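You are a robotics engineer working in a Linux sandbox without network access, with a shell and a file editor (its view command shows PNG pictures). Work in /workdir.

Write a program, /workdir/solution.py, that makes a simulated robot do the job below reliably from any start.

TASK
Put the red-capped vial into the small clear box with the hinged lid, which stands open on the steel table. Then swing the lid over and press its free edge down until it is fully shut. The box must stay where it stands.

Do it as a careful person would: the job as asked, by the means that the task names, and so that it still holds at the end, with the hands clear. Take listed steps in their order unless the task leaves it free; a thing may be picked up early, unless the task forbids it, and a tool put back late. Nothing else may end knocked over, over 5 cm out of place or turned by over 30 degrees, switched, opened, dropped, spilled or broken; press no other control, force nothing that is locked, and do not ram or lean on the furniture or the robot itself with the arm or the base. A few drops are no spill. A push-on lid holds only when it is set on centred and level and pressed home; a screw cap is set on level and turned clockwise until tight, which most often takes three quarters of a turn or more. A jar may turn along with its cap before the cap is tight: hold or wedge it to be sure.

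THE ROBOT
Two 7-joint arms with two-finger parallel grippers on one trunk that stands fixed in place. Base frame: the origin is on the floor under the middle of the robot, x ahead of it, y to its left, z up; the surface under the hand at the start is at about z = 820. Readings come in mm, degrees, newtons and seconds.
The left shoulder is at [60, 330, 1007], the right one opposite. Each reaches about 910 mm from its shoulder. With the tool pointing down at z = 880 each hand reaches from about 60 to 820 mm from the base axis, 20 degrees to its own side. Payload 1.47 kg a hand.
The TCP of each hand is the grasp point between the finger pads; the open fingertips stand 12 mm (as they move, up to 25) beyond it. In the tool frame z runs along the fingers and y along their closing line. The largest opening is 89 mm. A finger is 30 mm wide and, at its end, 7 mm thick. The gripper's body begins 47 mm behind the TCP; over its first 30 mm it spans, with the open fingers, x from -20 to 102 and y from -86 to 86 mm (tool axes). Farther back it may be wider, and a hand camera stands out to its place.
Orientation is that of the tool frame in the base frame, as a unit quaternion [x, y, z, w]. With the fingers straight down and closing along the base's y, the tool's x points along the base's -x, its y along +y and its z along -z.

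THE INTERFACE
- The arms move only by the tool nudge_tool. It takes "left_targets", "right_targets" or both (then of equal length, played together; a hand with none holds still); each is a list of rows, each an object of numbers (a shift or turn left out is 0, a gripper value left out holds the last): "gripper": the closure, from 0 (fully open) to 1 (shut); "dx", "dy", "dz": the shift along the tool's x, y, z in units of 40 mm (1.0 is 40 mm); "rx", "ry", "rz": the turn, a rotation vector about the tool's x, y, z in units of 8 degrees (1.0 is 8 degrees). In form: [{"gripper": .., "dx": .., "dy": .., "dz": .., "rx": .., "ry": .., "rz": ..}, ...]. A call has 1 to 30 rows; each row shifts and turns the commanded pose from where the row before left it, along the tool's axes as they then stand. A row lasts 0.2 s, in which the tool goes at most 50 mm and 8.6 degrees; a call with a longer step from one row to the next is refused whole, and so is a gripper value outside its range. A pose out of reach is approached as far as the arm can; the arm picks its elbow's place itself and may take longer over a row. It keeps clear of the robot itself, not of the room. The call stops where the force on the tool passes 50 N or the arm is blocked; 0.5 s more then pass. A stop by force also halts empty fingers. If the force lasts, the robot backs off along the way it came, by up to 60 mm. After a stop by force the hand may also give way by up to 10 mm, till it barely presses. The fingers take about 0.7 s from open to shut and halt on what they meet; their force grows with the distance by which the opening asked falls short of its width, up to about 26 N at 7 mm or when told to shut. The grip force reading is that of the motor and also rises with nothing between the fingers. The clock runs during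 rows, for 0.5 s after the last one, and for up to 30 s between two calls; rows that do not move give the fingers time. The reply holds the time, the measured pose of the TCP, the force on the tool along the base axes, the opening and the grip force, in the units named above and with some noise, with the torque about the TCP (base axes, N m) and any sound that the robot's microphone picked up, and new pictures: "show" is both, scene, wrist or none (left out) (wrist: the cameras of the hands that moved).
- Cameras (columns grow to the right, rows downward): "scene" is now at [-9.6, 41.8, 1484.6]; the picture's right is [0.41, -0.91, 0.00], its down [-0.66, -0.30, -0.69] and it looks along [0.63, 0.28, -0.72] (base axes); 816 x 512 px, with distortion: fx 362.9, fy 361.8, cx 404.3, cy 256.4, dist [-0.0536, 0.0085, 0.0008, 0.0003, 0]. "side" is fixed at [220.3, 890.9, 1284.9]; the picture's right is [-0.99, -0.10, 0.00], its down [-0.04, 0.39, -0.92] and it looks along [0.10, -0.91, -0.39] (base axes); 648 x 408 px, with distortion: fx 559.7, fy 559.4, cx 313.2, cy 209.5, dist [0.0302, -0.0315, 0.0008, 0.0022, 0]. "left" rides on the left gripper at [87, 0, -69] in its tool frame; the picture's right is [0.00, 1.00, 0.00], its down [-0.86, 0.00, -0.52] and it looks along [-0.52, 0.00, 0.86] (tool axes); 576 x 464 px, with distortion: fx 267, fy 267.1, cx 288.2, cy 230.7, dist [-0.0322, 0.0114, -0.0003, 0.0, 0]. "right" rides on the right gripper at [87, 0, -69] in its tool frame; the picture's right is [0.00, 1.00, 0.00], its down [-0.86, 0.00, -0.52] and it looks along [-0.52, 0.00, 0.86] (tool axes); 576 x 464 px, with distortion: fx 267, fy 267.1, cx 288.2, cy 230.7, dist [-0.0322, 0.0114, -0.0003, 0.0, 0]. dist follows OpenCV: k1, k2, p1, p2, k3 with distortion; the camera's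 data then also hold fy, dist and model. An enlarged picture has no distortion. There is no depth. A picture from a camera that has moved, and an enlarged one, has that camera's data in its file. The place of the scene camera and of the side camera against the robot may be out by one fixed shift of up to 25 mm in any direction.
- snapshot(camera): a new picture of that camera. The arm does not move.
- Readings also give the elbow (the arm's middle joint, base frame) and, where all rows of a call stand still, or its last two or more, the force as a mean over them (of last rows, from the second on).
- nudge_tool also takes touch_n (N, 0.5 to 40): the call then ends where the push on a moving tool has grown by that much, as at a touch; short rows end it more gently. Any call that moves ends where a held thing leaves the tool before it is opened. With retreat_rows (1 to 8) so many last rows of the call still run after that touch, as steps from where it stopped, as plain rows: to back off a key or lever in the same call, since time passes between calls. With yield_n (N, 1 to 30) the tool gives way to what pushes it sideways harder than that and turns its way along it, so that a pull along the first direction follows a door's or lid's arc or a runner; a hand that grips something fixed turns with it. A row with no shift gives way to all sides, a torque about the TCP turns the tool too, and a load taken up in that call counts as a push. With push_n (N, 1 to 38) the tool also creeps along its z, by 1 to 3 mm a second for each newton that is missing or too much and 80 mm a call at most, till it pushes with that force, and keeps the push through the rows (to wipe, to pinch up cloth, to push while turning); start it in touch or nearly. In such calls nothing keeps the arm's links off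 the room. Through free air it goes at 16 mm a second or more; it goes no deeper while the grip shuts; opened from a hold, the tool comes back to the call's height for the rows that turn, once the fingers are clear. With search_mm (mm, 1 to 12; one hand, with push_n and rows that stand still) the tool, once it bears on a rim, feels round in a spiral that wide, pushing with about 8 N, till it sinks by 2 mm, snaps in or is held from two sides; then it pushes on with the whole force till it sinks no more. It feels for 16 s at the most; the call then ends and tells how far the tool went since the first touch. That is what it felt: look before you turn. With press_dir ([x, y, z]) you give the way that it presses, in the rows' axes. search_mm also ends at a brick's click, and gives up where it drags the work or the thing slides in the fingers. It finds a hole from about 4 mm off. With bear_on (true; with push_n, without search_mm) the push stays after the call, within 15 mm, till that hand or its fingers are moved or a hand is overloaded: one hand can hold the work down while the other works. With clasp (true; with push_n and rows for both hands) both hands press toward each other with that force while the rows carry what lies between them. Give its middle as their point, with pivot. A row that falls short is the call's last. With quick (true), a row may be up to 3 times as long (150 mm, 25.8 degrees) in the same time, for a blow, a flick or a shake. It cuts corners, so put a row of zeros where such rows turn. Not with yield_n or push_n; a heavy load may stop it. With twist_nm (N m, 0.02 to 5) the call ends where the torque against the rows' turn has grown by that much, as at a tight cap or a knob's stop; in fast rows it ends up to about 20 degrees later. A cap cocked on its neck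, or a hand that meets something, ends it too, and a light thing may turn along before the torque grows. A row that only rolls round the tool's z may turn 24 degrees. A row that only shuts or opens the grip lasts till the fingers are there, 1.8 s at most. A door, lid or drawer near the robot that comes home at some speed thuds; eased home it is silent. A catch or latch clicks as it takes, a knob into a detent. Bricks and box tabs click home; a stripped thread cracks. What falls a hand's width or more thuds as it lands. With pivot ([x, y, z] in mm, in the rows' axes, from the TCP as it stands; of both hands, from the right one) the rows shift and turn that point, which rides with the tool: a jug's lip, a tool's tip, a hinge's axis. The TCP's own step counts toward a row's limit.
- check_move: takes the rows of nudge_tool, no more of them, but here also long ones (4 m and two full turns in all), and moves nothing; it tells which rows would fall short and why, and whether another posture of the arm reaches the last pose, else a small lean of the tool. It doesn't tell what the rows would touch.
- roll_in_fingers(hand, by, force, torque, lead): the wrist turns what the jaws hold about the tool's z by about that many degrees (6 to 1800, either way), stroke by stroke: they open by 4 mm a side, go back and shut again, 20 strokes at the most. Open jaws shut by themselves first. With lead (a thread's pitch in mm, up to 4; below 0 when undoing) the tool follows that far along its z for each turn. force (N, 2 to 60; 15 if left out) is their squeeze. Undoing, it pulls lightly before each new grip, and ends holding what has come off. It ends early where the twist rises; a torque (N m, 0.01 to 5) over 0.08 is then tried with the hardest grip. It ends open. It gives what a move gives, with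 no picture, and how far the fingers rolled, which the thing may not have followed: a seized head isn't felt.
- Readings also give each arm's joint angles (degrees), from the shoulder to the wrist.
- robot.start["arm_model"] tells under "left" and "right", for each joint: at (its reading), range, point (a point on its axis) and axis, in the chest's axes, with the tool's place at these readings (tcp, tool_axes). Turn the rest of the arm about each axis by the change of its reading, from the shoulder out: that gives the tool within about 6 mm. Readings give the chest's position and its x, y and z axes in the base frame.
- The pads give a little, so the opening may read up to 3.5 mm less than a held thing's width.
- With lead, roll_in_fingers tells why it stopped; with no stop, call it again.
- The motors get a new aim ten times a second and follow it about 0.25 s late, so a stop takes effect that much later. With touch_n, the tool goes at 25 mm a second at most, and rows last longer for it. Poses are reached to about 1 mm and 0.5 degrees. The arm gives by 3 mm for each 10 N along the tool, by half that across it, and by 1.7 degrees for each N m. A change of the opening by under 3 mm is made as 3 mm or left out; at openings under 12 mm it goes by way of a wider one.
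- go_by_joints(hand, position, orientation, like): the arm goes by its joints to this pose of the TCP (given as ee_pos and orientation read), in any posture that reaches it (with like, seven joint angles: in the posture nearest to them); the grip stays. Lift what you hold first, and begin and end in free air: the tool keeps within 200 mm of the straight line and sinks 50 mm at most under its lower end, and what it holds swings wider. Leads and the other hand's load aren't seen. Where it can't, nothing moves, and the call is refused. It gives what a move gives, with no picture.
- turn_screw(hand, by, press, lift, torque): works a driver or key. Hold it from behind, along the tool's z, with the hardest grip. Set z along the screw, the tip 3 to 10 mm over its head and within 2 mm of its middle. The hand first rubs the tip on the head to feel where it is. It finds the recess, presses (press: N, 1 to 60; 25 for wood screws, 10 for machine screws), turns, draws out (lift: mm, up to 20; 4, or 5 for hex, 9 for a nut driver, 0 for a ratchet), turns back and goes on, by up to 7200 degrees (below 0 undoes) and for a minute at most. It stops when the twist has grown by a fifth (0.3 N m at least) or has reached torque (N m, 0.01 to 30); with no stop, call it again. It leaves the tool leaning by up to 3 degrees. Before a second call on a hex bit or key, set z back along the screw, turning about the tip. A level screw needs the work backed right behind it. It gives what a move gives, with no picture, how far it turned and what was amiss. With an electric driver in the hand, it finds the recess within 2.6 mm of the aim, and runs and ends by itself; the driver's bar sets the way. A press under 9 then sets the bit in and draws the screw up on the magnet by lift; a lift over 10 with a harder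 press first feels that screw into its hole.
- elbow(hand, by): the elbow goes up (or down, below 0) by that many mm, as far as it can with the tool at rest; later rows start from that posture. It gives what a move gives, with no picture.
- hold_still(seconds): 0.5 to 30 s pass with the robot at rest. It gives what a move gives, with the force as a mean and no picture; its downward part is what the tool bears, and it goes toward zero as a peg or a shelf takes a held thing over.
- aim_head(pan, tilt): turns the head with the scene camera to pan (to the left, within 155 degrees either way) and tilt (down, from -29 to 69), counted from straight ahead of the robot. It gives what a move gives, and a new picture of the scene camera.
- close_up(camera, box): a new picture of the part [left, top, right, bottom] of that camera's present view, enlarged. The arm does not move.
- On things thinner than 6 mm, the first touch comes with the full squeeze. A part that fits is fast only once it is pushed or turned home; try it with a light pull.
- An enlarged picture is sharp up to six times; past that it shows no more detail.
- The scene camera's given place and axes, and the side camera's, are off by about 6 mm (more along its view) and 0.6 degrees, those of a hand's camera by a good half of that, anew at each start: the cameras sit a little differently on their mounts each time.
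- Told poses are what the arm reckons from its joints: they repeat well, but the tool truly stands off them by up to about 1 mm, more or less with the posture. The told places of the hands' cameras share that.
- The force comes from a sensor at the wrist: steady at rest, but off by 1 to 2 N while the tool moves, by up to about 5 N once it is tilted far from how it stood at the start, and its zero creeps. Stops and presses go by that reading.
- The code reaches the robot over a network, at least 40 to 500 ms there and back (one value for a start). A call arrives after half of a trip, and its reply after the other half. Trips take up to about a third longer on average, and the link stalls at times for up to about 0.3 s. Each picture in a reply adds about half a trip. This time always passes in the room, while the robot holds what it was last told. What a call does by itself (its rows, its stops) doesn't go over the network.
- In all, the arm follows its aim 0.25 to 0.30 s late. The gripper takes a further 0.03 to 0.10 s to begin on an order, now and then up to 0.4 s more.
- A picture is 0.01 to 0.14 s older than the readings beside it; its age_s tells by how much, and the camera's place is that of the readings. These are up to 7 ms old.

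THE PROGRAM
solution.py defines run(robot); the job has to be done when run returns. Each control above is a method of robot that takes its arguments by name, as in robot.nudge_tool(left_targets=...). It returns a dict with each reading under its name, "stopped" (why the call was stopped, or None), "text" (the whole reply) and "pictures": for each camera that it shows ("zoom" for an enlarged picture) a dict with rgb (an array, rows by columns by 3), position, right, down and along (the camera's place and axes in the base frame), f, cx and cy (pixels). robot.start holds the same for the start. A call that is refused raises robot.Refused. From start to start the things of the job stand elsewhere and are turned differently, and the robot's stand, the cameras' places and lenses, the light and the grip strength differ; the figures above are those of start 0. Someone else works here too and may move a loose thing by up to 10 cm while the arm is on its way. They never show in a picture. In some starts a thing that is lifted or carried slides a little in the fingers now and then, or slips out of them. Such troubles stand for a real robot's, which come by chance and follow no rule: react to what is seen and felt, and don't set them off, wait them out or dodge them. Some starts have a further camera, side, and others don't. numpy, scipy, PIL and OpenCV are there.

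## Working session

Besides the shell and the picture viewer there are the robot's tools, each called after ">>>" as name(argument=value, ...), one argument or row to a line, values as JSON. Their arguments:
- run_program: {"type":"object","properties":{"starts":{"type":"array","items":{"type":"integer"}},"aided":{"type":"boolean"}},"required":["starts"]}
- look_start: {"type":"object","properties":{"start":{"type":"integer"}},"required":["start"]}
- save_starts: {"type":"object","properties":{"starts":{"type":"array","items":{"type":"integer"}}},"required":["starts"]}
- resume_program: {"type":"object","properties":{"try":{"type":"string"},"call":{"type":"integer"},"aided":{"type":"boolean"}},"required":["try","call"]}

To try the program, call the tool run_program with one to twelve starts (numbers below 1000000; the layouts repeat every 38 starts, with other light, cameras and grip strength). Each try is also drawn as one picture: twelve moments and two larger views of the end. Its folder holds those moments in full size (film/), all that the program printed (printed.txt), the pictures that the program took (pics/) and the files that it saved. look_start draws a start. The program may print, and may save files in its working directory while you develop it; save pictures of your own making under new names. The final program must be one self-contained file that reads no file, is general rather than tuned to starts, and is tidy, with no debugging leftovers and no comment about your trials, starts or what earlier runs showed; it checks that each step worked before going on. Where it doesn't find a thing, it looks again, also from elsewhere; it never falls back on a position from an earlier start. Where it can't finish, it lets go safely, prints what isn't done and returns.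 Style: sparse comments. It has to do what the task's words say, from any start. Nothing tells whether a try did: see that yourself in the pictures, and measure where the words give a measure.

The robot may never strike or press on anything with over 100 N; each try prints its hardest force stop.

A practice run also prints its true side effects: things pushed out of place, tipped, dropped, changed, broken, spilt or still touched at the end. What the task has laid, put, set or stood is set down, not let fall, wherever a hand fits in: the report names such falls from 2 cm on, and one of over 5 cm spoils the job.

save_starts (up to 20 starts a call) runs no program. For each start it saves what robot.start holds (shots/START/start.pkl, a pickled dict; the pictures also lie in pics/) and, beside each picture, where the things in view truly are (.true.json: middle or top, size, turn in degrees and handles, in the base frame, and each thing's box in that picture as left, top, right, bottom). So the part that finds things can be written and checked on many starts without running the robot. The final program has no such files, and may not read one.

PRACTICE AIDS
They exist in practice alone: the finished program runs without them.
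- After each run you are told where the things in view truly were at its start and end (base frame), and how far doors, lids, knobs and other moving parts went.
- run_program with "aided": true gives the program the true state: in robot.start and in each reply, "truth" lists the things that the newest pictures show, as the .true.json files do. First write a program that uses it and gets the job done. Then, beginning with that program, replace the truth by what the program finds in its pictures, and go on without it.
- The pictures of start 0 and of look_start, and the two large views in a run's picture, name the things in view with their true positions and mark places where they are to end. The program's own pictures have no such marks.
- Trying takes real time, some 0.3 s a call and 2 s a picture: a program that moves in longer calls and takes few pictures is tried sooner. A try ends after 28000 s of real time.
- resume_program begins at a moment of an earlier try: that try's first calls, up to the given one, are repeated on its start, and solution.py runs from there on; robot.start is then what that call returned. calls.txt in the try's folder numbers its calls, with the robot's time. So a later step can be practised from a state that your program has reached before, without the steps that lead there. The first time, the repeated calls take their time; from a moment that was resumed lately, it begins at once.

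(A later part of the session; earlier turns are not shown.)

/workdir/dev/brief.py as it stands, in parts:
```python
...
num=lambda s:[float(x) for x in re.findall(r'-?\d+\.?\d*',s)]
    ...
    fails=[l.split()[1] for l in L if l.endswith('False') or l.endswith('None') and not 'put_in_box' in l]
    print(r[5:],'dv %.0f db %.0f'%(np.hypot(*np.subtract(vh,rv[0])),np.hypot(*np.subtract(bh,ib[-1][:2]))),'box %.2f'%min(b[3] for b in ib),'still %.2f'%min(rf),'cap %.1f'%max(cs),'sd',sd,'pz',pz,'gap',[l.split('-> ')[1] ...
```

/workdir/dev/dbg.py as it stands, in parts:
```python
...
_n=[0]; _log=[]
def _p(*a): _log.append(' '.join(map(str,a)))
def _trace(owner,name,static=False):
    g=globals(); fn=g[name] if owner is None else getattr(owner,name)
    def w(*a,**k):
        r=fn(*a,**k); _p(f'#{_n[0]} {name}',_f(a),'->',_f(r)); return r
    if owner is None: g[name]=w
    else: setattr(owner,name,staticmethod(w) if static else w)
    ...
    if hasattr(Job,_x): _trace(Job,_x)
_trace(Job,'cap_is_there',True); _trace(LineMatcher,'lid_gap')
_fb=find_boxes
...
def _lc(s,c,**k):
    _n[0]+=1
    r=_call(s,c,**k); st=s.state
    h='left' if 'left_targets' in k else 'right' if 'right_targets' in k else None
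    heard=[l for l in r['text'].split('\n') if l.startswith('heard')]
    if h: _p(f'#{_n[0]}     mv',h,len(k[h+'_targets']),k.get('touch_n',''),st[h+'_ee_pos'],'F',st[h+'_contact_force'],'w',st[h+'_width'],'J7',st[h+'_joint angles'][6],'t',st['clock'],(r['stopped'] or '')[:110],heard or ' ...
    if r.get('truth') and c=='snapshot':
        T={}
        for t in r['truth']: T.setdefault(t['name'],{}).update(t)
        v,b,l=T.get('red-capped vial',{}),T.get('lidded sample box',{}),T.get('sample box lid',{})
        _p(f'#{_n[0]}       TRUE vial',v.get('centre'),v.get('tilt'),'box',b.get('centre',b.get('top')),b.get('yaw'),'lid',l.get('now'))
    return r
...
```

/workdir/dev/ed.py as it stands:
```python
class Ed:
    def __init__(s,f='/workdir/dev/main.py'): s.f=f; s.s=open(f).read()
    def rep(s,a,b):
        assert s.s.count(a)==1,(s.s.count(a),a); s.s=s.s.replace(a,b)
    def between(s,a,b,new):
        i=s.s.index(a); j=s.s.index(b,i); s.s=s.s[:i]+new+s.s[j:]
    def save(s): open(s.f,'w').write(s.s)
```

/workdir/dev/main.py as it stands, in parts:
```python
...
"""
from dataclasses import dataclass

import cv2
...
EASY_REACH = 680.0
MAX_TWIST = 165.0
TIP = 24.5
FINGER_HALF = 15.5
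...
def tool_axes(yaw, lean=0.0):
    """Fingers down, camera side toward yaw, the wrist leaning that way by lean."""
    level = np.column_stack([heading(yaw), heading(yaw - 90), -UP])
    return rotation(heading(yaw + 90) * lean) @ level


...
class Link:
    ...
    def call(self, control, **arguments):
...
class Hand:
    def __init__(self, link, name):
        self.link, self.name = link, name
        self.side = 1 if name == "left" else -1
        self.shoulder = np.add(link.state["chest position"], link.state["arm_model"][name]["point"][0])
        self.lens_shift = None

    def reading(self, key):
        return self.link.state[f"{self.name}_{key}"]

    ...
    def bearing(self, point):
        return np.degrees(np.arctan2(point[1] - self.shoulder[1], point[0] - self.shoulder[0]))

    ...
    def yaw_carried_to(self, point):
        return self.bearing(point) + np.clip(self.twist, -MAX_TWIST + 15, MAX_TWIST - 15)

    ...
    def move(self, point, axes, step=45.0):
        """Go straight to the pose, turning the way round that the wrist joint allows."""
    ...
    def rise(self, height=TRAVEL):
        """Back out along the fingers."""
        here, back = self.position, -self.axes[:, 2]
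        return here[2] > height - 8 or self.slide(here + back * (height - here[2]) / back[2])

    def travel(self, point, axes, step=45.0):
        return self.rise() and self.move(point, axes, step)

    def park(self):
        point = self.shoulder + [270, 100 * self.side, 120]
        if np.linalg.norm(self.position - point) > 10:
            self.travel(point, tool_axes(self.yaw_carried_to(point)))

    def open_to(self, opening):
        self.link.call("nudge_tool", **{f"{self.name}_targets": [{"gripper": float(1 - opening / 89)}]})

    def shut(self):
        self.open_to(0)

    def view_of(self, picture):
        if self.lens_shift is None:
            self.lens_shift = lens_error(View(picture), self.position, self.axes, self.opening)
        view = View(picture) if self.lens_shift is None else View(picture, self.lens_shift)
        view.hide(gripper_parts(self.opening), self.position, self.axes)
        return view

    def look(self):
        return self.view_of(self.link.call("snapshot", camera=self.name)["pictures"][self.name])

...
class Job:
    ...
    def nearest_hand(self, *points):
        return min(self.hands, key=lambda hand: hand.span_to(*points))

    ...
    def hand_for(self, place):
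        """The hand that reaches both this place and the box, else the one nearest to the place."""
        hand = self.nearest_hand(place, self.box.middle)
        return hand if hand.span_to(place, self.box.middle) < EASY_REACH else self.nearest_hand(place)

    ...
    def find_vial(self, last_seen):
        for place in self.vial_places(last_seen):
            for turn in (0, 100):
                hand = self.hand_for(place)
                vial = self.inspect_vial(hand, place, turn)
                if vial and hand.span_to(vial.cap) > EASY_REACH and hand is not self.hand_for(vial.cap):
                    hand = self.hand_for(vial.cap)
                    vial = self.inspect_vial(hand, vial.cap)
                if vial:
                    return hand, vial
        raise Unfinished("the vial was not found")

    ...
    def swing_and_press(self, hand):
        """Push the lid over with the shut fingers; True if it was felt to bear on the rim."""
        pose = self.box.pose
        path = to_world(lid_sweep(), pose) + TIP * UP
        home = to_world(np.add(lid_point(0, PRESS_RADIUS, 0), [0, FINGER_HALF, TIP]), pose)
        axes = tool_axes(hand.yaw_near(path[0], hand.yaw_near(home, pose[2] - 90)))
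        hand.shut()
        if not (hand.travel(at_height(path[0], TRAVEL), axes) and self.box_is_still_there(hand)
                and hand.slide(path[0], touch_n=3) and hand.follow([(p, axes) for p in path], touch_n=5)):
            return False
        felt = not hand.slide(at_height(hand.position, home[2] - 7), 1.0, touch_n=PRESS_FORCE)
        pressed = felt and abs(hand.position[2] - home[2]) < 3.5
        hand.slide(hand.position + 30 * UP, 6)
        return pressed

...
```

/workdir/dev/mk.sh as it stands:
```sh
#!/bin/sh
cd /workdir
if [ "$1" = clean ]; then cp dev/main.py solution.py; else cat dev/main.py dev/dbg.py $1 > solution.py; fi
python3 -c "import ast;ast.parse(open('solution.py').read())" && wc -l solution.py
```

```bash
cd /workdir/dev; python3 - <<'E'
from ed import Ed
e=Ed()
e.between('    def travel(self, point, axes, step=45.0):','    def open_to(self','''    def travel(self, point, axes, step=45.0):
        arrived = self.rise() and self.move(point, axes, step)
        first, _, third = self.reading("joint angles")[:3]
        if max(abs(first), abs(third)) > MAX_WINDING and self.unwind():
            arrived = self.move(point, axes, step)
        return arrived

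    def unwind(self):
        """Take the shoulder joints, which can drift toward their stops, back to a plain posture."""
        axes = tool_axes(self.yaw_carried_to(self.rest))
        if not (self.rise() and self.move(self.rest, axes)):
            return False
        plain = [-self.side * self.bearing(self.rest), -30, 0, 120, 0, 90, self.side * self.twist]
        with suppress(Unfinished):
            self.link.call("go_by_joints", hand=self.name, position=self.rest.tolist(),
                           orientation=Rotation.from_matrix(axes).as_quat().tolist(), like=[float(a) for a in plain])
        return True

    def park(self):
        if np.linalg.norm(self.position - self.rest) > 10:
            self.travel(self.rest, tool_axes(self.yaw_carried_to(self.rest)))

''')
e.rep('''        self.lens_shift = None

''','''        self.rest = self.shoulder + [270, 100 * self.side, 120]
        self.lens_shift = None

''')
e.rep('MAX_TWIST = 165.0\n','MAX_TWIST, MAX_WINDING = 165.0, 120.0\n')
e.rep('from dataclasses import dataclass\n','from contextlib import suppress\nfrom dataclasses import dataclass\n')
e.rep('''            for turn in (0, 100):
                hand = self.hand_for(place)
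''','''            for hand, turn in ((self.hand_for(place), 0), (self.nearest_hand(place), 100)):
''')
e.rep('home[2] - 7), 1.0','home[2] - 10), 1.0')
e.save()
d=Ed('/workdir/dev/dbg.py'); d.rep("'J7',st[h+'_joint angles'][6]","'J',[round(a) for a in st[h+'_joint angles']]")
d.rep("_trace(Job,'cap_is_there',True);","_trace(Job,'cap_is_there',True); _trace(Hand,'unwind');")
d.rep("    if r.get('truth') and","    if c=='go_by_joints': _p(f'#{_n[0]} go_by_joints',st[k['hand']+'_joint angles'],st[k['hand']+'_ee_pos'],r['stopped'])\n    if r.get('truth') and"); d.save()
b=Ed('/workdir/dev/brief.py'); b.rep("    print(r[5:],","    J=np.abs([num(l.split(' J ')[1])[:7] for l in L if ' J [' in l] or [[0]*7]).max(0).astype(int)\n    print(r[5:],'J',J[[0,2,4,6]],'unw',len(g('unwind')),")
b.rep("'cap %.1f'%max(cs),",""); b.rep(",[h[:30] for h in heard]",""); b.save()
E
cd ..; dev/mk.sh
```

```text
1063 solution.py
```

>>> run_program(
  starts=[84,89],
  aided=true,
)

```text
start 84: the program ran to its end; ended at 89 s after 51 calls; force stops 0; side effects: none; picture: runs/020_start84/film.png
truly, at the start (base frame, mm): red-capped vial middle [413.0, -132.0, 839.0], turned 171.0 degrees; lidded sample box top [633.0, 229.0, 823.0], turned -48.0 degrees; sample box lid middle [668.0, 260.0, 900.0], turned to 110.1 degrees (shut 0.0, open 115.0); front dust flap middle [695.0, 70.0, 873.0], turned to 112.0 degrees (shut 0.0, open 150.0); packed vial middle [717.0, 63.0, 841.0], turned -75.0 degrees; packed vial middle [715.0, 80.0, 841.0], turned 153.0 degrees; carton lid middle [761.0, 45.0, 877.0], turned to 125.0 degrees (shut 0.0, open 165.0); packed vial middle [738.0, 65.0, 841.0], turned -37.0 degrees; rear dust flap middle [779.0, -30.0, 873.0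], turned to 118.0 degrees (shut 0.0, open 150.0); packed vial middle [736.0, 82.0, 841.0], turned 81.0 degrees; lidded sample box middle [633.0, 229.0, 843.0], turned -48.0 degrees; packed vial middle [759.0, 66.0, 841.0], turned 126.0 degrees; front dust flap middle [770.0, -159.0, 873.0], turned to 112.0 degrees (shut 0.0, open 150.0); packed vial middle [758.0, 83.0, 841.0], turned 39.0 degrees; flip-off cap middle [739.0, 155.0, 856.0], turned -90.0 degrees; filled carton middle [759.0, 75.0, 840.0], turned -86.0 degrees
truly, at the end (base frame, mm): red-capped vial middle [634.0, 230.0, 843.0], turned -147.0 degrees; lidded sample box top [633.0, 229.0, 823.0], turned -48.0 degrees; sample box lid middle [632.0, 227.0, 868.0], turned to -0.0 degrees (shut 0.0, open 115.0); lidded sample box middle [633.0, 229.0, 843.0], turned -48.0 degrees; flip-off cap middle [739.0, 155.0, 856.0], turned -90.0 degrees; front dust flap middle [695.0, 70.0, 873.0], turned to 112.0 degrees (shut 0.0, open 150.0); green-capped vial middle [739.0, 155.0, 837.0], turned -90.0 degrees; packed vial middle [715.0, 80.0, 841.0], turned 153.0 degrees; packed vial middle [736.0, 82.0, 841.0], turned 81.0 degrees; packed vial middle [717.0, 63.0, 841.0], turned -75.0 degrees; front dust flap middle [705.0, 411.0, 873.0], turned to 112.0 degrees (shut 0.0, open 150.0); carton lid middle [761.0, 45.0, 877.0], turned to 125.0 degrees (shut 0.0, open 165.0); packed vial middle [738.0, 65.0, 841.0], turned -37.0 degrees; packed vial middle [758.0, 83.0, 841.0], turned 39.0 degrees; carton lid middle [769.0, 382.0, 877.0], turned to 125.0 degrees (shut 0.0, open 165.0); filled carton middle [759.0, 75.0, 840.0], turned -86.0 degrees
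truly, parts that move: sample box lid turns from 0 (shut) to 115 (open) degrees: 110.1 at the start, -0 to 110.1 on the way, -0 at the end; front dust flap turns from 0 (shut) to 150 (open) degrees: 112 at the start, 112 to 112 on the way, 112 at the end; carton lid turns from 0 (shut) to 165 (open) degrees: 125 at the start, 125 to 125 on the way, 125 at the end; rear dust flap turns from 0 (shut) to 150 (open) degrees: 118 at the start, 118 to 118 on the way, 118 at the end; front dust flap turns from 0 (shut) to 150 (open) degrees: 112 at the start, 112 to 112 on the way, 112 at the end; front dust flap turns from 0 (shut) to 150 (open) degrees: 112 at the start, 112 to 112 on the way, 112 at the end; kitchen scale tare button slides from 0 (shut) to 2 (open) mm: -0 at the start, -0 to -0 on the way, -0 at the end; front dust flap turns from 0 (shut) to 150 (open) degrees: 112 at the start, 112 to 112 on the way, 112 at the end
Done: the vial is in the box and the lid is shut.

start 89: the program ran to its end; ended at 87 s after 51 calls; force stops 0; side effects: none; picture: runs/020_start89/film.png
truly, at the start (base frame, mm): red-capped vial middle [521.0, -353.0, 839.0], turned 43.0 degrees; lidded sample box top [614.0, -104.0, 823.0], turned -84.0 degrees; sample box lid middle [660.0, -99.0, 900.0], turned to 110.1 degrees (shut 0.0, open 115.0); lidded sample box middle [614.0, -104.0, 843.0], turned -84.0 degrees; tool drawer middle [487.0, -268.0, 700.0], slid to 0.0 (shut 0.0, open 300.0); front dust flap middle [690.0, 70.0, 873.0], turned to 112.0 degrees (shut 0.0, open 150.0); packed vial middle [712.0, 63.0, 841.0], turned -75.0 degrees
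truly, at the end (base frame, mm): red-capped vial middle [614.0, -105.0, 843.0], turned 70.0 degrees; lidded sample box top [615.0, -104.0, 823.0], turned -84.0 degrees; sample box lid middle [612.0, -104.0, 868.0], turned to -0.0 degrees (shut 0.0, open 115.0); lidded sample box middle [615.0, -104.0, 843.0], turned -84.0 degrees; front dust flap middle [765.0, -159.0, 873.0], turned to 112.0 degrees (shut 0.0, open 150.0); rear dust flap middle [774.0, -30.0, 873.0], turned to 118.0 degrees (shut 0.0, open 150.0); front dust flap middle [690.0, 70.0, 873.0], turned to 112.0 degrees (shut 0.0, open 150.0); carton lid middle [799.0, -97.0, 877.0], turned to 125.0 degrees (shut 0.0, open 165.0); empty carton middle [769.0, -95.0, 840.0], turned -4.0 degrees; carton lid middle [756.0, 45.0, 877.0], turned to 125.0 degrees (shut 0.0, open 165.0); packed vial middle [712.0, 63.0, 841.0], turned -75.0 degrees; packed vial middle [710.0, 80.0, 841.0], turned 153.0 degrees; packed vial middle [733.0, 65.0, 841.0], turned -37.0 degrees; packed vial middle [731.0, 82.0, 841.0], turned 81.0 degrees; packed vial middle [754.0, 66.0, 841.0], turned 126.0 degrees; transparent box middle [769.0, -280.0, 847.0], turned -88.0 degrees
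truly, parts that move: sample box lid turns from 0 (shut) to 115 (open) degrees: 110.1 at the start, -0 to 110.1 on the way, -0 at the end; tool drawer slides from 0 (shut) to 300 (open) mm: 0 at the start, 0 to 0 on the way, 0 at the end; front dust flap turns from 0 (shut) to 150 (open) degrees: 112 at the start, 112 to 112 on the way, 112 at the end; front dust flap turns from 0 (shut) to 150 (open) degrees: 112 at the start, 112 to 112 on the way, 112 at the end; carton lid turns from 0 (shut) to 165 (open) degrees: 125 at the start, 125 to 125 on the way, 125 at the end; rear dust flap turns from 0 (shut) to 150 (open) degrees: 118 at the start, 118 to 118 on the way, 118 at the end; front dust flap turns from 0 (shut) to 150 (open) degrees: 112 at the start, 112 to 112 on the way, 112 at the end; carton lid turns from 0 (shut) to 165 (open) degrees: 125 at the start, 125 to 125 on the way, 125 at the end
Done: the vial is in the box and the lid is shut.
```

```bash
cd /workdir; python3 dev/brief.py runs/020_*; sed -n 3,14p runs/020_start84/trace.txt | cut -c1-190; grep -E "  mv " runs/020_start89/trace.txt | cut -c1-175 | sed -n '1,4p;14,40p'
```

```text
020_start84 J [145 112  37 132] unw 1 dv 1 db 3 box 0.91 still 0.73 sd [0.5] pz [893.0] gap ['-2'] lean ['8'] ['go_by_joints']
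020_start89 J [171 122  38 161] unw 1 dv 5 db 14 box 0.87 still 0.72 sd [0.9] pz [892.6] gap ['-2'] lean ['8'] ['go_by_joints']
#0 box_hints ((,,)) -> ([630.5 228.5 312.5],[280.5 -92.5  91. ],[593.5 473.  179.5])
#1     mv right 12  [329.9, -430.1, 1127.0] F [-0.2, 0.0, 0.0] w 88.7 J [3, -37, -15, 122, -8, 94, -132] t 4.8  
#2     mv left 9  [649.2, 244.7, 1010.4] F [0.0, 0.3, 0.0] w 88.7 J [145, -41, -112, 76, -37, 87, -108] t 7.2  
#3     mv left 11  [329.3, 430.5, 1125.8] F [0.3, 0.2, -0.1] w 88.7 J [49, -53, -36, 120, -29, 105, -92] t 10.2  
#4 go_by_joints [-17.8, -34.9, -1.4, 121.7, -1.1, 93.4, -127.9] [330.9, 429.5, 1126.7] None
#4 unwind (left) -> True
#5     mv left 11  [648.4, 245.2, 1012.8] F [0.0, 0.0, -0.1] w 88.7 J [0, 24, 11, 78, -5, 78, -127] t 16.1  
#6       TRUE vial [413.0, -132.0, 839.0] 0 box [633.0, 229.0, 843.0] -48.0 lid 110.1
#6 find_boxes Box([633.5 230.  312.5] s=0.91 lid=110.0) next Box([633. 231. 491.] s=0.60 lid=110.0)
#6 inspect_box (,left,[630.5 228.5 312.5]) -> Box([633.5 230.  312.5] s=0.91 lid=110.0)
#6 vial_hints ((,,)) -> ([ 411.7 -132.2  854.5])
#7     mv left 11  [413.9, -91.3, 995.8] F [0.0, 0.1, 0.0] w 88.7 J [23, 17, 31, 94, -9, 72, -126] t 20.4  
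#1     mv left 9  [329.9, 430.3, 1126.9] F [0.0, 0.1, -0.1] w 88.8 J [24, -41, -26, 121, -17, 97, -123] t 4.3  
#2     mv right 9  [652.5, -102.8, 1010.8] F [0.0, 0.0, -0.3] w 88.8 J [171, -46, -122, 60, -38, 91, -148] t 6.8  
#3     mv right 13  [329.6, -430.8, 1126.0] F [0.0, 0.1, -0.1] w 88.8 J [47, -52, -36, 120, -28, 104, -114] t 10.3  
#5     mv right 13  [650.3, -101.7, 1010.4] F [-0.1, -0.3, -0.3] w 88.8 J [12, 35, 15, 62, -9, 84, -161] t 16.0  
#22     mv right 7  [499.9, -345.0, 995.4] F [0.0, 0.2, 0.3] w 15.6 J [-4, -12, 3, 127, -2, 57, -159] t 36.4  
#23     mv right 11  [591.4, -107.4, 994.6] F [-0.1, 0.2, 0.0] w 15.6 J [10, 14, 15, 97, -7, 62, -160] t 39.3  
#25     mv right 4 4 [602.2, -106.7, 927.2] F [0.3, 0.1, 0.3] w 15.6 J [10, 19, 15, 102, -9, 52, -158] t 43.0  
#27     mv right 3 4 [607.2, -105.1, 883.7] F [-0.3, 0.2, 0.2] w 15.6 J [10, 23, 14, 103, -11, 47, -157] t 45.7  
#28     mv right 17 2.5 [610.6, -105.4, 863.7] F [0.0, 0.3, 0.5] w 15.6 J [10, 26, 14, 104, -11, 44, -157] t 49.5 stopped in row 16 (right hand): the force on the tool changed
#29     mv right 1  [610.6, -105.4, 863.6] F [0.4, 0.0, 0.1] w 28.3 J [10, 26, 14, 104, -11, 44, -157] t 50.6  
#30     mv right 4  [606.2, -105.3, 893.5] F [-0.1, 0.1, -0.1] w 28.3 J [10, 22, 15, 103, -10, 48, -157] t 52.1  
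#31     mv right 6  [591.9, -107.6, 994.1] F [0.1, 0.1, 0.5] w 28.3 J [9, 14, 17, 97, -7, 62, -159] t 54.0  
#32     mv right 3  [611.8, -65.3, 995.2] F [0.2, -0.5, 0.2] w 28.3 J [15, 29, 15, 74, -8, 78, -142] t 55.3  
#34     mv right 3  [600.8, -145.5, 995.0] F [-0.1, -0.2, 0.3] w 28.3 J [7, 20, 15, 87, -5, 74, -151] t 57.0  
#36     mv right 3  [638.5, -102.1, 1010.8] F [0.1, -0.2, 0.1] w 28.3 J [10, 32, 17, 68, -9, 82, -160] t 58.6  
#38     mv right 1  [638.1, -102.1, 1010.2] F [0.1, -0.2, -0.1] w 88.8 J [10, 31, 17, 68, -9, 81, -160] t 60.5  
#39     mv right 1  [637.4, -101.1, 1009.7] F [-0.2, -0.2, -0.3] w 88.8 J [10, 32, 17, 68, -9, 82, -160] t 61.5  
#41     mv right 1  [637.6, -101.4, 1010.1] F [0.1, 0.1, -0.2] w 0.0 J [10, 32, 17, 68, -9, 82, -160] t 65.0  
#42     mv right 2  [701.5, -94.2, 994.7] F [0.6, -0.2, 0.3] w 0.0 J [13, 45, 16, 49, -11, 83, -161] t 66.1  
#44     mv right 3 3 [701.1, -95.4, 943.6] F [0.2, -0.3, 0.2] w 0.0 J [11, 44, 16, 60, -12, 73, -160] t 69.1  
#45     mv right 29 5 [603.2, -106.1, 903.6] F [0.0, 0.0, -0.2] w 0.0 J [10, 26, 16, 93, -8, 61, -158] t 75.6  
#46     mv right 21 9.0 [603.9, -106.0, 892.6] F [0.1, -0.5, 0.8] w 0.0 J [9, 27, 16, 94, -8, 60, -158] t 80.3 stopped in row 20 (right hand): the force on the tool changed by
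#47     mv right 6  [602.9, -106.3, 922.6] F [0.0, -0.1, -0.4] w 0.0 J [9, 25, 16, 92, -8, 64, -158] t 82.2  
#48     mv right 1  [602.9, -106.2, 922.3] F [0.0, 0.1, -0.3] w 88.8 J [9, 25, 16, 92, -8, 64, -158] t 83.6  
#49     mv right 1  [589.2, -108.2, 925.2] F [0.1, -0.3, 0.1] w 88.8 J [8, 23, 17, 95, -7, 63, -159] t 84.5  
#51     mv right 6  [589.3, -108.6, 1034.2] F [0.1, -0.2, -0.2] w 88.8 J [8, 20, 18, 81, -6, 80, -160] t 86.7  
```

>>> run_program(
  starts=[91,92,93,94,95,96,97,98,99,100,101,102],
)

```text
start 91: the program ran to its end; ended at 96 s after 49 calls; force stops 0; side effects: none; picture: runs/021_start91/film.png
truly, at the start (base frame, mm): red-capped vial middle [410.0, -73.0, 839.0], turned -35.0 degrees; lidded sample box top [408.0, 210.0, 823.0], turned -95.0 degrees; sample box lid middle [454.0, 206.0, 900.0], turned to 110.1 degrees (shut 0.0, open 115.0); front dust flap middle [568.0, 411.0, 873.0], turned to 112.0 degrees (shut 0.0, open 150.0); carton lid middle [632.0, 382.0, 877.0], turned to 125.0 degrees (shut 0.0, open 165.0); kitchen scale tare button middle [524.0, 645.0, 879.0], slid to -0.0 (shut 0.0, open 2.0); oil-stained carton middle [632.0, 412.0, 840.0], turned -90.0 degrees; rear dust flap middle [698.0, 411.0, 873.0], turned to 118.0 degrees (shut 0.0, open 150.0); front dust flap middle [558.0, 70.0, 873.0], turned to 112.0 degrees (shut 0.0, open 150.0); lidded sample box middle [408.0, 210.0, 843.0], turned -95.0 degrees; kitchen scale middle [610.0, 700.0, 869.0], turned -90.0 degrees; packed vial middle [580.0, 63.0, 841.0], turned -75.0 degrees; carton lid middle [624.0, 45.0, 877.0], turned to 125.0 degrees (shut 0.0, open 165.0); packed vial middle [578.0, 80.0, 841.0], turned 153.0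 degrees; flip-off cap middle [602.0, 155.0, 856.0], turned -90.0 degrees; packed vial middle [601.0, 65.0, 841.0], turned -37.0 degrees
truly, at the end (base frame, mm): red-capped vial middle [410.0, 210.0, 843.0], turned -10.0 degrees; lidded sample box top [409.0, 210.0, 823.0], turned -95.0 degrees; sample box lid middle [407.0, 210.0, 868.0], turned to -0.0 degrees (shut 0.0, open 115.0); lidded sample box middle [409.0, 210.0, 843.0], turned -95.0 degrees; front dust flap middle [558.0, 70.0, 873.0], turned to 112.0 degrees (shut 0.0, open 150.0); flip-off cap middle [602.0, 155.0, 856.0], turned -90.0 degrees; green-capped vial middle [602.0, 155.0, 837.0], turned -90.0 degrees; packed vial middle [578.0, 80.0, 841.0], turned 153.0 degrees; front dust flap middle [568.0, 411.0, 873.0], turned to 112.0 degrees (shut 0.0, open 150.0); packed vial middle [599.0, 82.0, 841.0], turned 81.0 degrees; packed vial middle [601.0, 65.0, 841.0], turned -37.0 degrees; carton lid middle [624.0, 45.0, 877.0], turned to 125.0 degrees (shut 0.0, open 165.0); packed vial middle [621.0, 83.0, 841.0], turned 39.0 degrees; carton lid middle [632.0, 382.0, 877.0], turned to 125.0 degrees (shut 0.0, open 165.0); filled carton middle [622.0, 75.0, 840.0], turned -86.0 degrees; packed vial middle [622.0, 66.0, 841.0], turned 126.0 degrees
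truly, parts that move: sample box lid turns from 0 (shut) to 115 (open) degrees: 110.1 at the start, -0 to 110.1 on the way, -0 at the end; front dust flap turns from 0 (shut) to 150 (open) degrees: 112 at the start, 112 to 112 on the way, 112 at the end; carton lid turns from 0 (shut) to 165 (open) degrees: 125 at the start, 125 to 125 on the way, 125 at the end; kitchen scale tare button slides from 0 (shut) to 2 (open) mm: -0 at the start, -0 to -0 on the way, -0 at the end; rear dust flap turns from 0 (shut) to 150 (open) degrees: 118 at the start, 118 to 118 on the way, 118 at the end; front dust flap turns from 0 (shut) to 150 (open) degrees: 112 at the start, 112 to 112 on the way, 112 at the end; carton lid turns from 0 (shut) to 165 (open) degrees: 125 at the start, 125 to 125 on the way, 125 at the end; front dust flap turns from 0 (shut) to 150 (open) degrees: 112 at the start, 112 to 112 on the way, 112 at the end
Done: the vial is in the box and the lid is shut.

start 92: the program ran to its end; ended at 76 s after 48 calls; force stops 0; side effects: none; picture: runs/021_start92/film.png
truly, at the start (base frame, mm): red-capped vial middle [625.0, -53.0, 839.0], turned 155.0 degrees; lidded sample box top [485.0, -101.0, 823.0], turned -176.0 degrees; sample box lid middle [488.0, -148.0, 900.0], turned to 110.1 degrees (shut 0.0, open 115.0); lidded sample box middle [485.0, -101.0, 843.0], turned -176.0 degrees; front dust flap middle [700.0, 120.0, 873.0], turned to 112.0 degrees (shut 0.0, open 150.0); tool drawer middle [487.0, -218.0, 700.0], slid to 0.0 (shut 0.0, open 300.0); packed vial middle [722.0, 113.0, 841.0], turned -75.0 degrees
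truly, at the end (base frame, mm): red-capped vial middle [486.0, -100.0, 843.0], turned 158.0 degrees; lidded sample box top [485.0, -101.0, 823.0], turned -176.0 degrees; sample box lid middle [485.0, -98.0, 868.0], turned to -0.0 degrees (shut 0.0, open 115.0); lidded sample box middle [485.0, -101.0, 843.0], turned -176.0 degrees; front dust flap middle [700.0, 120.0, 873.0], turned to 112.0 degrees (shut 0.0, open 150.0); front dust flap middle [775.0, -109.0, 873.0], turned to 112.0 degrees (shut 0.0, open 150.0); rear dust flap middle [784.0, 20.0, 873.0], turned to 118.0 degrees (shut 0.0, open 150.0); empty carton middle [779.0, -45.0, 840.0], turned -4.0 degrees; carton lid middle [809.0, -47.0, 877.0], turned to 125.0 degrees (shut 0.0, open 165.0); tool drawer middle [487.0, -218.0, 700.0], slid to 0.0 (shut 0.0, open 300.0); carton lid middle [766.0, 95.0, 877.0], turned to 125.0 degrees (shut 0.0, open 165.0); packed vial middle [743.0, 115.0, 841.0], turned -37.0 degrees; packed vial middle [741.0, 132.0, 841.0], turned 81.0 degrees; transparent box middle [779.0, -230.0, 847.0], turned -88.0 degrees; packed vial middle [764.0, 116.0, 841.0], turned 126.0 degrees; filled carton middle [764.0, 125.0, 840.0], turned -86.0 degrees
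truly, parts that move: sample box lid turns from 0 (shut) to 115 (open) degrees: 110.1 at the start, -0 to 110.1 on the way, -0 at the end; front dust flap turns from 0 (shut) to 150 (open) degrees: 112 at the start, 112 to 112 on the way, 112 at the end; tool drawer slides from 0 (shut) to 300 (open) mm: 0 at the start, 0 to 0 on the way, 0 at the end; kitchen scale tare button slides from 0 (shut) to 2 (open) mm: -0 at the start, -0 to -0 on the way, -0 at the end; front dust flap turns from 0 (shut) to 150 (open) degrees: 112 at the start, 112 to 112 on the way, 112 at the end; front dust flap turns from 0 (shut) to 150 (open) degrees: 112 at the start, 112 to 112 on the way, 112 at the end; carton lid turns from 0 (shut) to 165 (open) degrees: 125 at the start, 125 to 125 on the way, 125 at the end; rear dust flap turns from 0 (shut) to 150 (open) degrees: 118 at the start, 118 to 118 on the way, 118 at the end
Done: the vial is in the box and the lid is shut.

start 93: the program ran to its end; ended at 84 s after 49 calls; force stops 0; side effects: none; picture: runs/021_start93/film.png
truly, at the start (base frame, mm): red-capped vial middle [513.0, 12.0, 839.0], turned 160.0 degrees; lidded sample box top [536.0, 255.0, 823.0], turned -138.0 degrees; sample box lid middle [567.0, 220.0, 900.0], turned to 110.1 degrees (shut 0.0, open 115.0); lidded sample box middle [536.0, 255.0, 843.0], turned -138.0 degrees
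truly, at the end (base frame, mm): red-capped vial middle [537.0, 255.0, 843.0], turned -169.0 degrees; lidded sample box top [536.0, 255.0, 823.0], turned -138.0 degrees; sample box lid middle [535.0, 257.0, 868.0], turned to -0.0 degrees (shut 0.0, open 115.0); lidded sample box middle [536.0, 255.0, 843.0], turned -138.0 degrees; front dust flap middle [724.0, 120.0, 873.0], turned to 112.0 degrees (shut 0.0, open 150.0); flip-off cap middle [768.0, 205.0, 856.0], turned -90.0 degrees; green-capped vial middle [768.0, 205.0, 837.0], turned -90.0 degrees; front dust flap middle [734.0, 461.0, 873.0], turned to 112.0 degrees (shut 0.0, open 150.0); packed vial middle [744.0, 130.0, 841.0], turned 153.0 degrees; packed vial middle [746.0, 113.0, 841.0], turned -75.0 degrees; carton drawer middle [537.0, 214.0, 700.0], slid to 0.0 (shut 0.0, open 300.0); packed vial middle [765.0, 132.0, 841.0], turned 81.0 degrees; packed vial middle [767.0, 115.0, 841.0], turned -37.0 degrees; packed vial middle [787.0, 133.0, 841.0], turned 39.0 degrees; carton lid middle [790.0, 95.0, 877.0], turned to 125.0 degrees (shut 0.0, open 165.0); filled carton middle [788.0, 125.0, 840.0], turned -86.0 degrees
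truly, parts that move: sample box lid turns from 0 (shut) to 115 (open) degrees: 110.1 at the start, -0 to 110.1 on the way, -0 at the end; front dust flap turns from 0 (shut) to 150 (open) degrees: 112 at the start, 112 to 112 on the way, 112 at the end; carton drawer slides from 0 (shut) to 300 (open) mm: 0 at the start, 0 to 0 on the way, 0 at the end; front dust flap turns from 0 (shut) to 150 (open) degrees: 112 at the start, 112 to 112 on the way, 112 at the end; carton lid turns from 0 (shut) to 165 (open) degrees: 125 at the start, 125 to 125 on the way, 125 at the end; front dust flap turns from 0 (shut) to 150 (open) degrees: 112 at the start, 112 to 112 on the way, 112 at the end; rear dust flap turns from 0 (shut) to 150 (open) degrees: 118 at the start, 118 to 118 on the way, 118 at the end; front dust flap turns from 0 (shut) to 150 (open) degrees: 112 at the start, 112 to 112 on the way, 112 at the end
Done: the vial is in the box and the lid is shut.

start 94: the program ran to its end; ended at 95 s after 51 calls; force stops 0; side effects: none; picture: runs/021_start94/film.png
truly, at the start (base frame, mm): red-capped vial middle [610.0, -90.0, 839.0], turned 89.0 degrees; lidded sample box top [536.0, 62.0, 823.0], turned 171.0 degrees; sample box lid middle [529.0, 16.0, 900.0], turned to 110.1 degrees (shut 0.0, open 115.0); lidded sample box middle [536.0, 62.0, 843.0], turned 171.0 degrees; front dust flap middle [640.0, 70.0, 873.0], turned to 112.0 degrees (shut 0.0, open 150.0); flip-off cap middle [684.0, 155.0, 856.0], turned -90.0 degrees
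truly, at the end (base frame, mm): red-capped vial middle [537.0, 59.0, 843.0], turned 20.0 degrees; lidded sample box top [537.0, 62.0, 823.0], turned 171.0 degrees; sample box lid middle [537.0, 64.0, 868.0], turned to -0.0 degrees (shut 0.0, open 115.0); front dust flap middle [640.0, 70.0, 873.0], turned to 112.0 degrees (shut 0.0, open 150.0); lidded sample box middle [537.0, 62.0, 843.0], turned 171.0 degrees; packed vial middle [660.0, 80.0, 841.0], turned 153.0 degrees; packed vial middle [662.0, 63.0, 841.0], turned -75.0 degrees; carton lid middle [706.0, 45.0, 877.0], turned to 125.0 degrees (shut 0.0, open 165.0); packed vial middle [681.0, 82.0, 841.0], turned 81.0 degrees; flip-off cap middle [684.0, 155.0, 856.0], turned -90.0 degrees; packed vial middle [683.0, 65.0, 841.0], turned -37.0 degrees; packed vial middle [703.0, 83.0, 841.0], turned 39.0 degrees; packed vial middle [704.0, 66.0, 841.0], turned 126.0 degrees; green-capped vial middle [684.0, 155.0, 837.0], turned -90.0 degrees; filled carton middle [704.0, 75.0, 840.0], turned -86.0 degrees; packed vial middle [726.0, 85.0, 841.0], turned -176.0 degrees
truly, parts that move: sample box lid turns from 0 (shut) to 115 (open) degrees: 110.1 at the start, -0 to 110.1 on the way, -0 at the end; front dust flap turns from 0 (shut) to 150 (open) degrees: 112 at the start, 112 to 112 on the way, 112 at the end; carton lid turns from 0 (shut) to 165 (open) degrees: 125 at the start, 125 to 125 on the way, 125 at the end; rear dust flap turns from 0 (shut) to 150 (open) degrees: 118 at the start, 118 to 118 on the way, 118 at the end; kitchen scale tare button slides from 0 (shut) to 2 (open) mm: -0 at the start, -0 to -0 on the way, -0 at the end; front dust flap turns from 0 (shut) to 150 (open) degrees: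 112 at the start, 112 to 112 on the way, 112 at the end; carton lid turns from 0 (shut) to 165 (open) degrees: 125 at the start, 125 to 125 on the way, 125 at the end; carton lid turns from 0 (shut) to 165 (open) degrees: 125 at the start, 125 to 125 on the way, 125 at the end
Done: the vial is in the box and the lid is shut.

start 95: the program ran to its end; ended at 103 s after 51 calls; force stops 0; side effects: none; picture: runs/021_start95/film.png
truly, at the start (base frame, mm): red-capped vial middle [515.0, 90.0, 839.0], turned 152.0 degrees; lidded sample box top [517.0, -16.0, 823.0], turned -167.0 degrees; sample box lid middle [528.0, -61.0, 900.0], turned to 110.1 degrees (shut 0.0, open 115.0); lidded sample box middle [517.0, -16.0, 843.0], turned -167.0 degrees; front dust flap middle [610.0, 120.0, 873.0], turned to 112.0 degrees (shut 0.0, open 150.0); front dust flap middle [685.0, -109.0, 873.0], turned to 112.0 degrees (shut 0.0, open 150.0); tool drawer middle [487.0, -218.0, 700.0], slid to 0.0 (shut 0.0, open 300.0); transparent box middle [689.0, -230.0, 847.0], turned -88.0 degrees; carton lid middle [719.0, -47.0, 877.0], turned to 125.0 degrees (shut 0.0, open 165.0); packed vial middle [630.0, 130.0, 841.0], turned 153.0 degrees; empty carton middle [689.0, -45.0, 840.0], turned -4.0 degrees; packed vial middle [632.0, 113.0, 841.0], turned -75.0 degrees; flip-off cap middle [654.0, 205.0, 856.0], turned -90.0 degrees; rear dust flap middle [694.0, 20.0, 873.0], turned to 118.0 degrees (shut 0.0, open 150.0)
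truly, at the end (base frame, mm): red-capped vial middle [519.0, -16.0, 843.0], turned 123.0 degrees; lidded sample box top [517.0, -16.0, 823.0], turned -167.0 degrees; sample box lid middle [517.0, -14.0, 868.0], turned to -0.0 degrees (shut 0.0, open 115.0); lidded sample box middle [517.0, -16.0, 843.0], turned -167.0 degrees; front dust flap middle [610.0, 120.0, 873.0], turned to 112.0 degrees (shut 0.0, open 150.0); carton lid middle [676.0, 95.0, 877.0], turned to 125.0 degrees (shut 0.0, open 165.0); rear dust flap middle [694.0, 20.0, 873.0], turned to 118.0 degrees (shut 0.0, open 150.0); packed vial middle [632.0, 113.0, 841.0], turned -75.0 degrees; packed vial middle [630.0, 130.0, 841.0], turned 153.0 degrees; packed vial middle [653.0, 115.0, 841.0], turned -37.0 degrees; front dust flap middle [685.0, -109.0, 873.0], turned to 112.0 degrees (shut 0.0, open 150.0); carton lid middle [719.0, -47.0, 877.0], turned to 125.0 degrees (shut 0.0, open 165.0); packed vial middle [651.0, 132.0, 841.0], turned 81.0 degrees; empty carton middle [689.0, -45.0, 840.0], turned -4.0 degrees; packed vial middle [674.0, 116.0, 841.0], turned 126.0 degrees; packed vial middle [673.0, 133.0, 841.0], turned 39.0 degrees
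truly, parts that move: sample box lid turns from 0 (shut) to 115 (open) degrees: 110.1 at the start, -0 to 110.1 on the way, -0 at the end; front dust flap turns from 0 (shut) to 150 (open) degrees: 112 at the start, 112 to 112 on the way, 112 at the end; front dust flap turns from 0 (shut) to 150 (open) degrees: 112 at the start, 112 to 112 on the way, 112 at the end; tool drawer slides from 0 (shut) to 300 (open) mm: 0 at the start, 0 to 0 on the way, 0 at the end; carton lid turns from 0 (shut) to 165 (open) degrees: 125 at the start, 125 to 125 on the way, 125 at the end; rear dust flap turns from 0 (shut) to 150 (open) degrees: 118 at the start, 118 to 118 on the way, 118 at the end; front dust flap turns from 0 (shut) to 150 (open) degrees: 112 at the start, 112 to 112 on the way, 112 at the end; kitchen scale tare button slides from 0 (shut) to 2 (open) mm: -0 at the start, -0 to -0 on the way, -0 at the end
Done: the vial is in the box and the lid is shut.

start 96: the program ran to its end; ended at 96 s after 52 calls; force stops 0; side effects: none; picture: runs/021_start96/film.png
truly, at the start (base frame, mm): red-capped vial middle [422.0, 74.0, 839.0], turned 3.0 degrees; lidded sample box top [531.0, -31.0, 823.0], turned -59.0 degrees; sample box lid middle [571.0, -7.0, 900.0], turned to 110.1 degrees (shut 0.0, open 115.0); lidded sample box middle [531.0, -31.0, 843.0], turned -59.0 degrees; front dust flap middle [606.0, 170.0, 873.0], turned to 112.0 degrees (shut 0.0, open 150.0); packed vial middle [628.0, 163.0, 841.0], turned -75.0 degrees; packed vial middle [626.0, 180.0, 841.0], turned 153.0 degrees; carton lid middle [672.0, 145.0, 877.0], turned to 125.0 degrees (shut 0.0, open 165.0); packed vial middle [649.0, 165.0, 841.0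], turned -37.0 degrees; packed vial middle [647.0, 182.0, 841.0], turned 81.0 degrees; front dust flap middle [681.0, -59.0, 873.0], turned to 112.0 degrees (shut 0.0, open 150.0); flip-off cap middle [650.0, 255.0, 856.0], turned -90.0 degrees; rear dust flap middle [690.0, 70.0, 873.0], turned to 118.0 degrees (shut 0.0, open 150.0); packed vial middle [670.0, 166.0, 841.0], turned 126.0 degrees; packed vial middle [669.0, 183.0, 841.0], turned 39.0 degrees; filled carton middle [670.0, 175.0, 840.0], turned -86.0 degrees
truly, at the end (base frame, mm): red-capped vial middle [535.0, -31.0, 843.0], turned -130.0 degrees; lidded sample box top [532.0, -32.0, 823.0], turned -59.0 degrees; sample box lid middle [530.0, -33.0, 868.0], turned to -0.0 degrees (shut 0.0, open 115.0); lidded sample box middle [532.0, -32.0, 843.0], turned -59.0 degrees; front dust flap middle [681.0, -59.0, 873.0], turned to 112.0 degrees (shut 0.0, open 150.0); carton lid middle [715.0, 3.0, 877.0], turned to 125.0 degrees (shut 0.0, open 165.0); rear dust flap middle [690.0, 70.0, 873.0], turned to 118.0 degrees (shut 0.0, open 150.0); empty carton middle [685.0, 5.0, 840.0], turned -4.0 degrees; front dust flap middle [606.0, 170.0, 873.0], turned to 112.0 degrees (shut 0.0, open 150.0); carton lid middle [672.0, 145.0, 877.0], turned to 125.0 degrees (shut 0.0, open 165.0); transparent box middle [685.0, -180.0, 847.0], turned -88.0 degrees; packed vial middle [628.0, 163.0, 841.0], turned -75.0 degrees; packed vial middle [649.0, 165.0, 841.0], turned -37.0 degrees; packed vial middle [626.0, 180.0, 841.0], turned 153.0 degrees; packed vial middle [647.0, 182.0, 841.0], turned 81.0 degrees; packed vial middle [670.0, 166.0, 841.0], turned 126.0 degrees
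truly, parts that move: sample box lid turns from 0 (shut) to 115 (open) degrees: 110.1 at the start, -0 to 110.1 on the way, -0 at the end; front dust flap turns from 0 (shut) to 150 (open) degrees: 112 at the start, 112 to 112 on the way, 112 at the end; carton lid turns from 0 (shut) to 165 (open) degrees: 125 at the start, 125 to 125 on the way, 125 at the end; front dust flap turns from 0 (shut) to 150 (open) degrees: 112 at the start, 112 to 112 on the way, 112 at the end; rear dust flap turns from 0 (shut) to 150 (open) degrees: 118 at the start, 118 to 118 on the way, 118 at the end; front dust flap turns from 0 (shut) to 150 (open) degrees: 112 at the start, 112 to 112 on the way, 112 at the end; carton lid turns from 0 (shut) to 165 (open) degrees: 125 at the start, 125 to 125 on the way, 125 at the end; carton lid turns from 0 (shut) to 165 (open) degrees: 125 at the start, 125 to 125 on the way, 125 at the end
Done: the vial is in the box and the lid is shut.

start 97: the program ran to its end; ended at 78 s after 48 calls; force stops 0; side effects: none; picture: runs/021_start97/film.png
truly, at the start (base frame, mm): red-capped vial middle [383.0, -106.0, 839.0], turned -135.0 degrees; lidded sample box top [455.0, 80.0, 823.0], turned -17.0 degrees; sample box lid middle [469.0, 124.0, 900.0], turned to 110.1 degrees (shut 0.0, open 115.0); front dust flap middle [571.0, 120.0, 873.0], turned to 112.0 degrees (shut 0.0, open 150.0); lidded sample box middle [455.0, 80.0, 843.0], turned -17.0 degrees; flip-off cap middle [615.0, 205.0, 856.0], turned -90.0 degrees; green-capped vial middle [615.0, 205.0, 837.0], turned -90.0 degrees; packed vial middle [591.0, 130.0, 841.0], turned 153.0 degrees; packed vial middle [593.0, 113.0, 841.0], turned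 -75.0 degrees; packed vial middle [612.0, 132.0, 841.0], turned 81.0 degrees; front dust flap middle [581.0, 461.0, 873.0], turned to 112.0 degrees (shut 0.0, open 150.0); packed vial middle [614.0, 115.0, 841.0], turned -37.0 degrees; carton lid middle [637.0, 95.0, 877.0], turned to 125.0 degrees (shut 0.0, open 165.0); front dust flap middle [646.0, -109.0, 873.0], turned to 112.0 degrees (shut 0.0, open 150.0); packed vial middle [634.0, 133.0, 841.0], turned 39.0 degrees; packed vial middle [635.0, 116.0, 841.0], turned 126.0 degrees
truly, at the end (base frame, mm): red-capped vial middle [458.0, 79.0, 843.0], turned -111.0 degrees; lidded sample box top [456.0, 79.0, 823.0], turned -17.0 degrees; sample box lid middle [455.0, 77.0, 868.0], turned to -0.0 degrees (shut 0.0, open 115.0); lidded sample box middle [456.0, 79.0, 843.0], turned -17.0 degrees; front dust flap middle [571.0, 120.0, 873.0], turned to 112.0 degrees (shut 0.0, open 150.0); carton lid middle [637.0, 95.0, 877.0], turned to 125.0 degrees (shut 0.0, open 165.0); packed vial middle [593.0, 113.0, 841.0], turned -75.0 degrees; packed vial middle [591.0, 130.0, 841.0], turned 153.0 degrees; packed vial middle [614.0, 115.0, 841.0], turned -37.0 degrees; rear dust flap middle [655.0, 20.0, 873.0], turned to 118.0 degrees (shut 0.0, open 150.0); packed vial middle [612.0, 132.0, 841.0], turned 81.0 degrees; packed vial middle [635.0, 116.0, 841.0], turned 126.0 degrees; packed vial middle [634.0, 133.0, 841.0], turned 39.0 degrees; filled carton middle [635.0, 125.0, 840.0], turned -86.0 degrees; flip-off cap middle [615.0, 205.0, 856.0], turned -90.0 degrees; packed vial middle [657.0, 118.0, 841.0], turned 77.0 degrees
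truly, parts that move: sample box lid turns from 0 (shut) to 115 (open) degrees: 110.1 at the start, -0 to 110.1 on the way, -0 at the end; front dust flap turns from 0 (shut) to 150 (open) degrees: 112 at the start, 112 to 112 on the way, 112 at the end; front dust flap turns from 0 (shut) to 150 (open) degrees: 112 at the start, 112 to 112 on the way, 112 at the end; carton lid turns from 0 (shut) to 165 (open) degrees: 125 at the start, 125 to 125 on the way, 125 at the end; front dust flap turns from 0 (shut) to 150 (open) degrees: 112 at the start, 112 to 112 on the way, 112 at the end; front dust flap turns from 0 (shut) to 150 (open) degrees: 112 at the start, 112 to 112 on the way, 112 at the end; rear dust flap turns from 0 (shut) to 150 (open) degrees: 118 at the start, 118 to 118 on the way, 118 at the end; tool drawer slides from 0 (shut) to 300 (open) mm: 0 at the start, 0 to 0 on the way, 0 at the end
Done: the vial is in the box and the lid is shut.

start 98: the program ran to its end; ended at 91 s after 49 calls; force stops 0; side effects: none; picture: runs/021_start98/film.png
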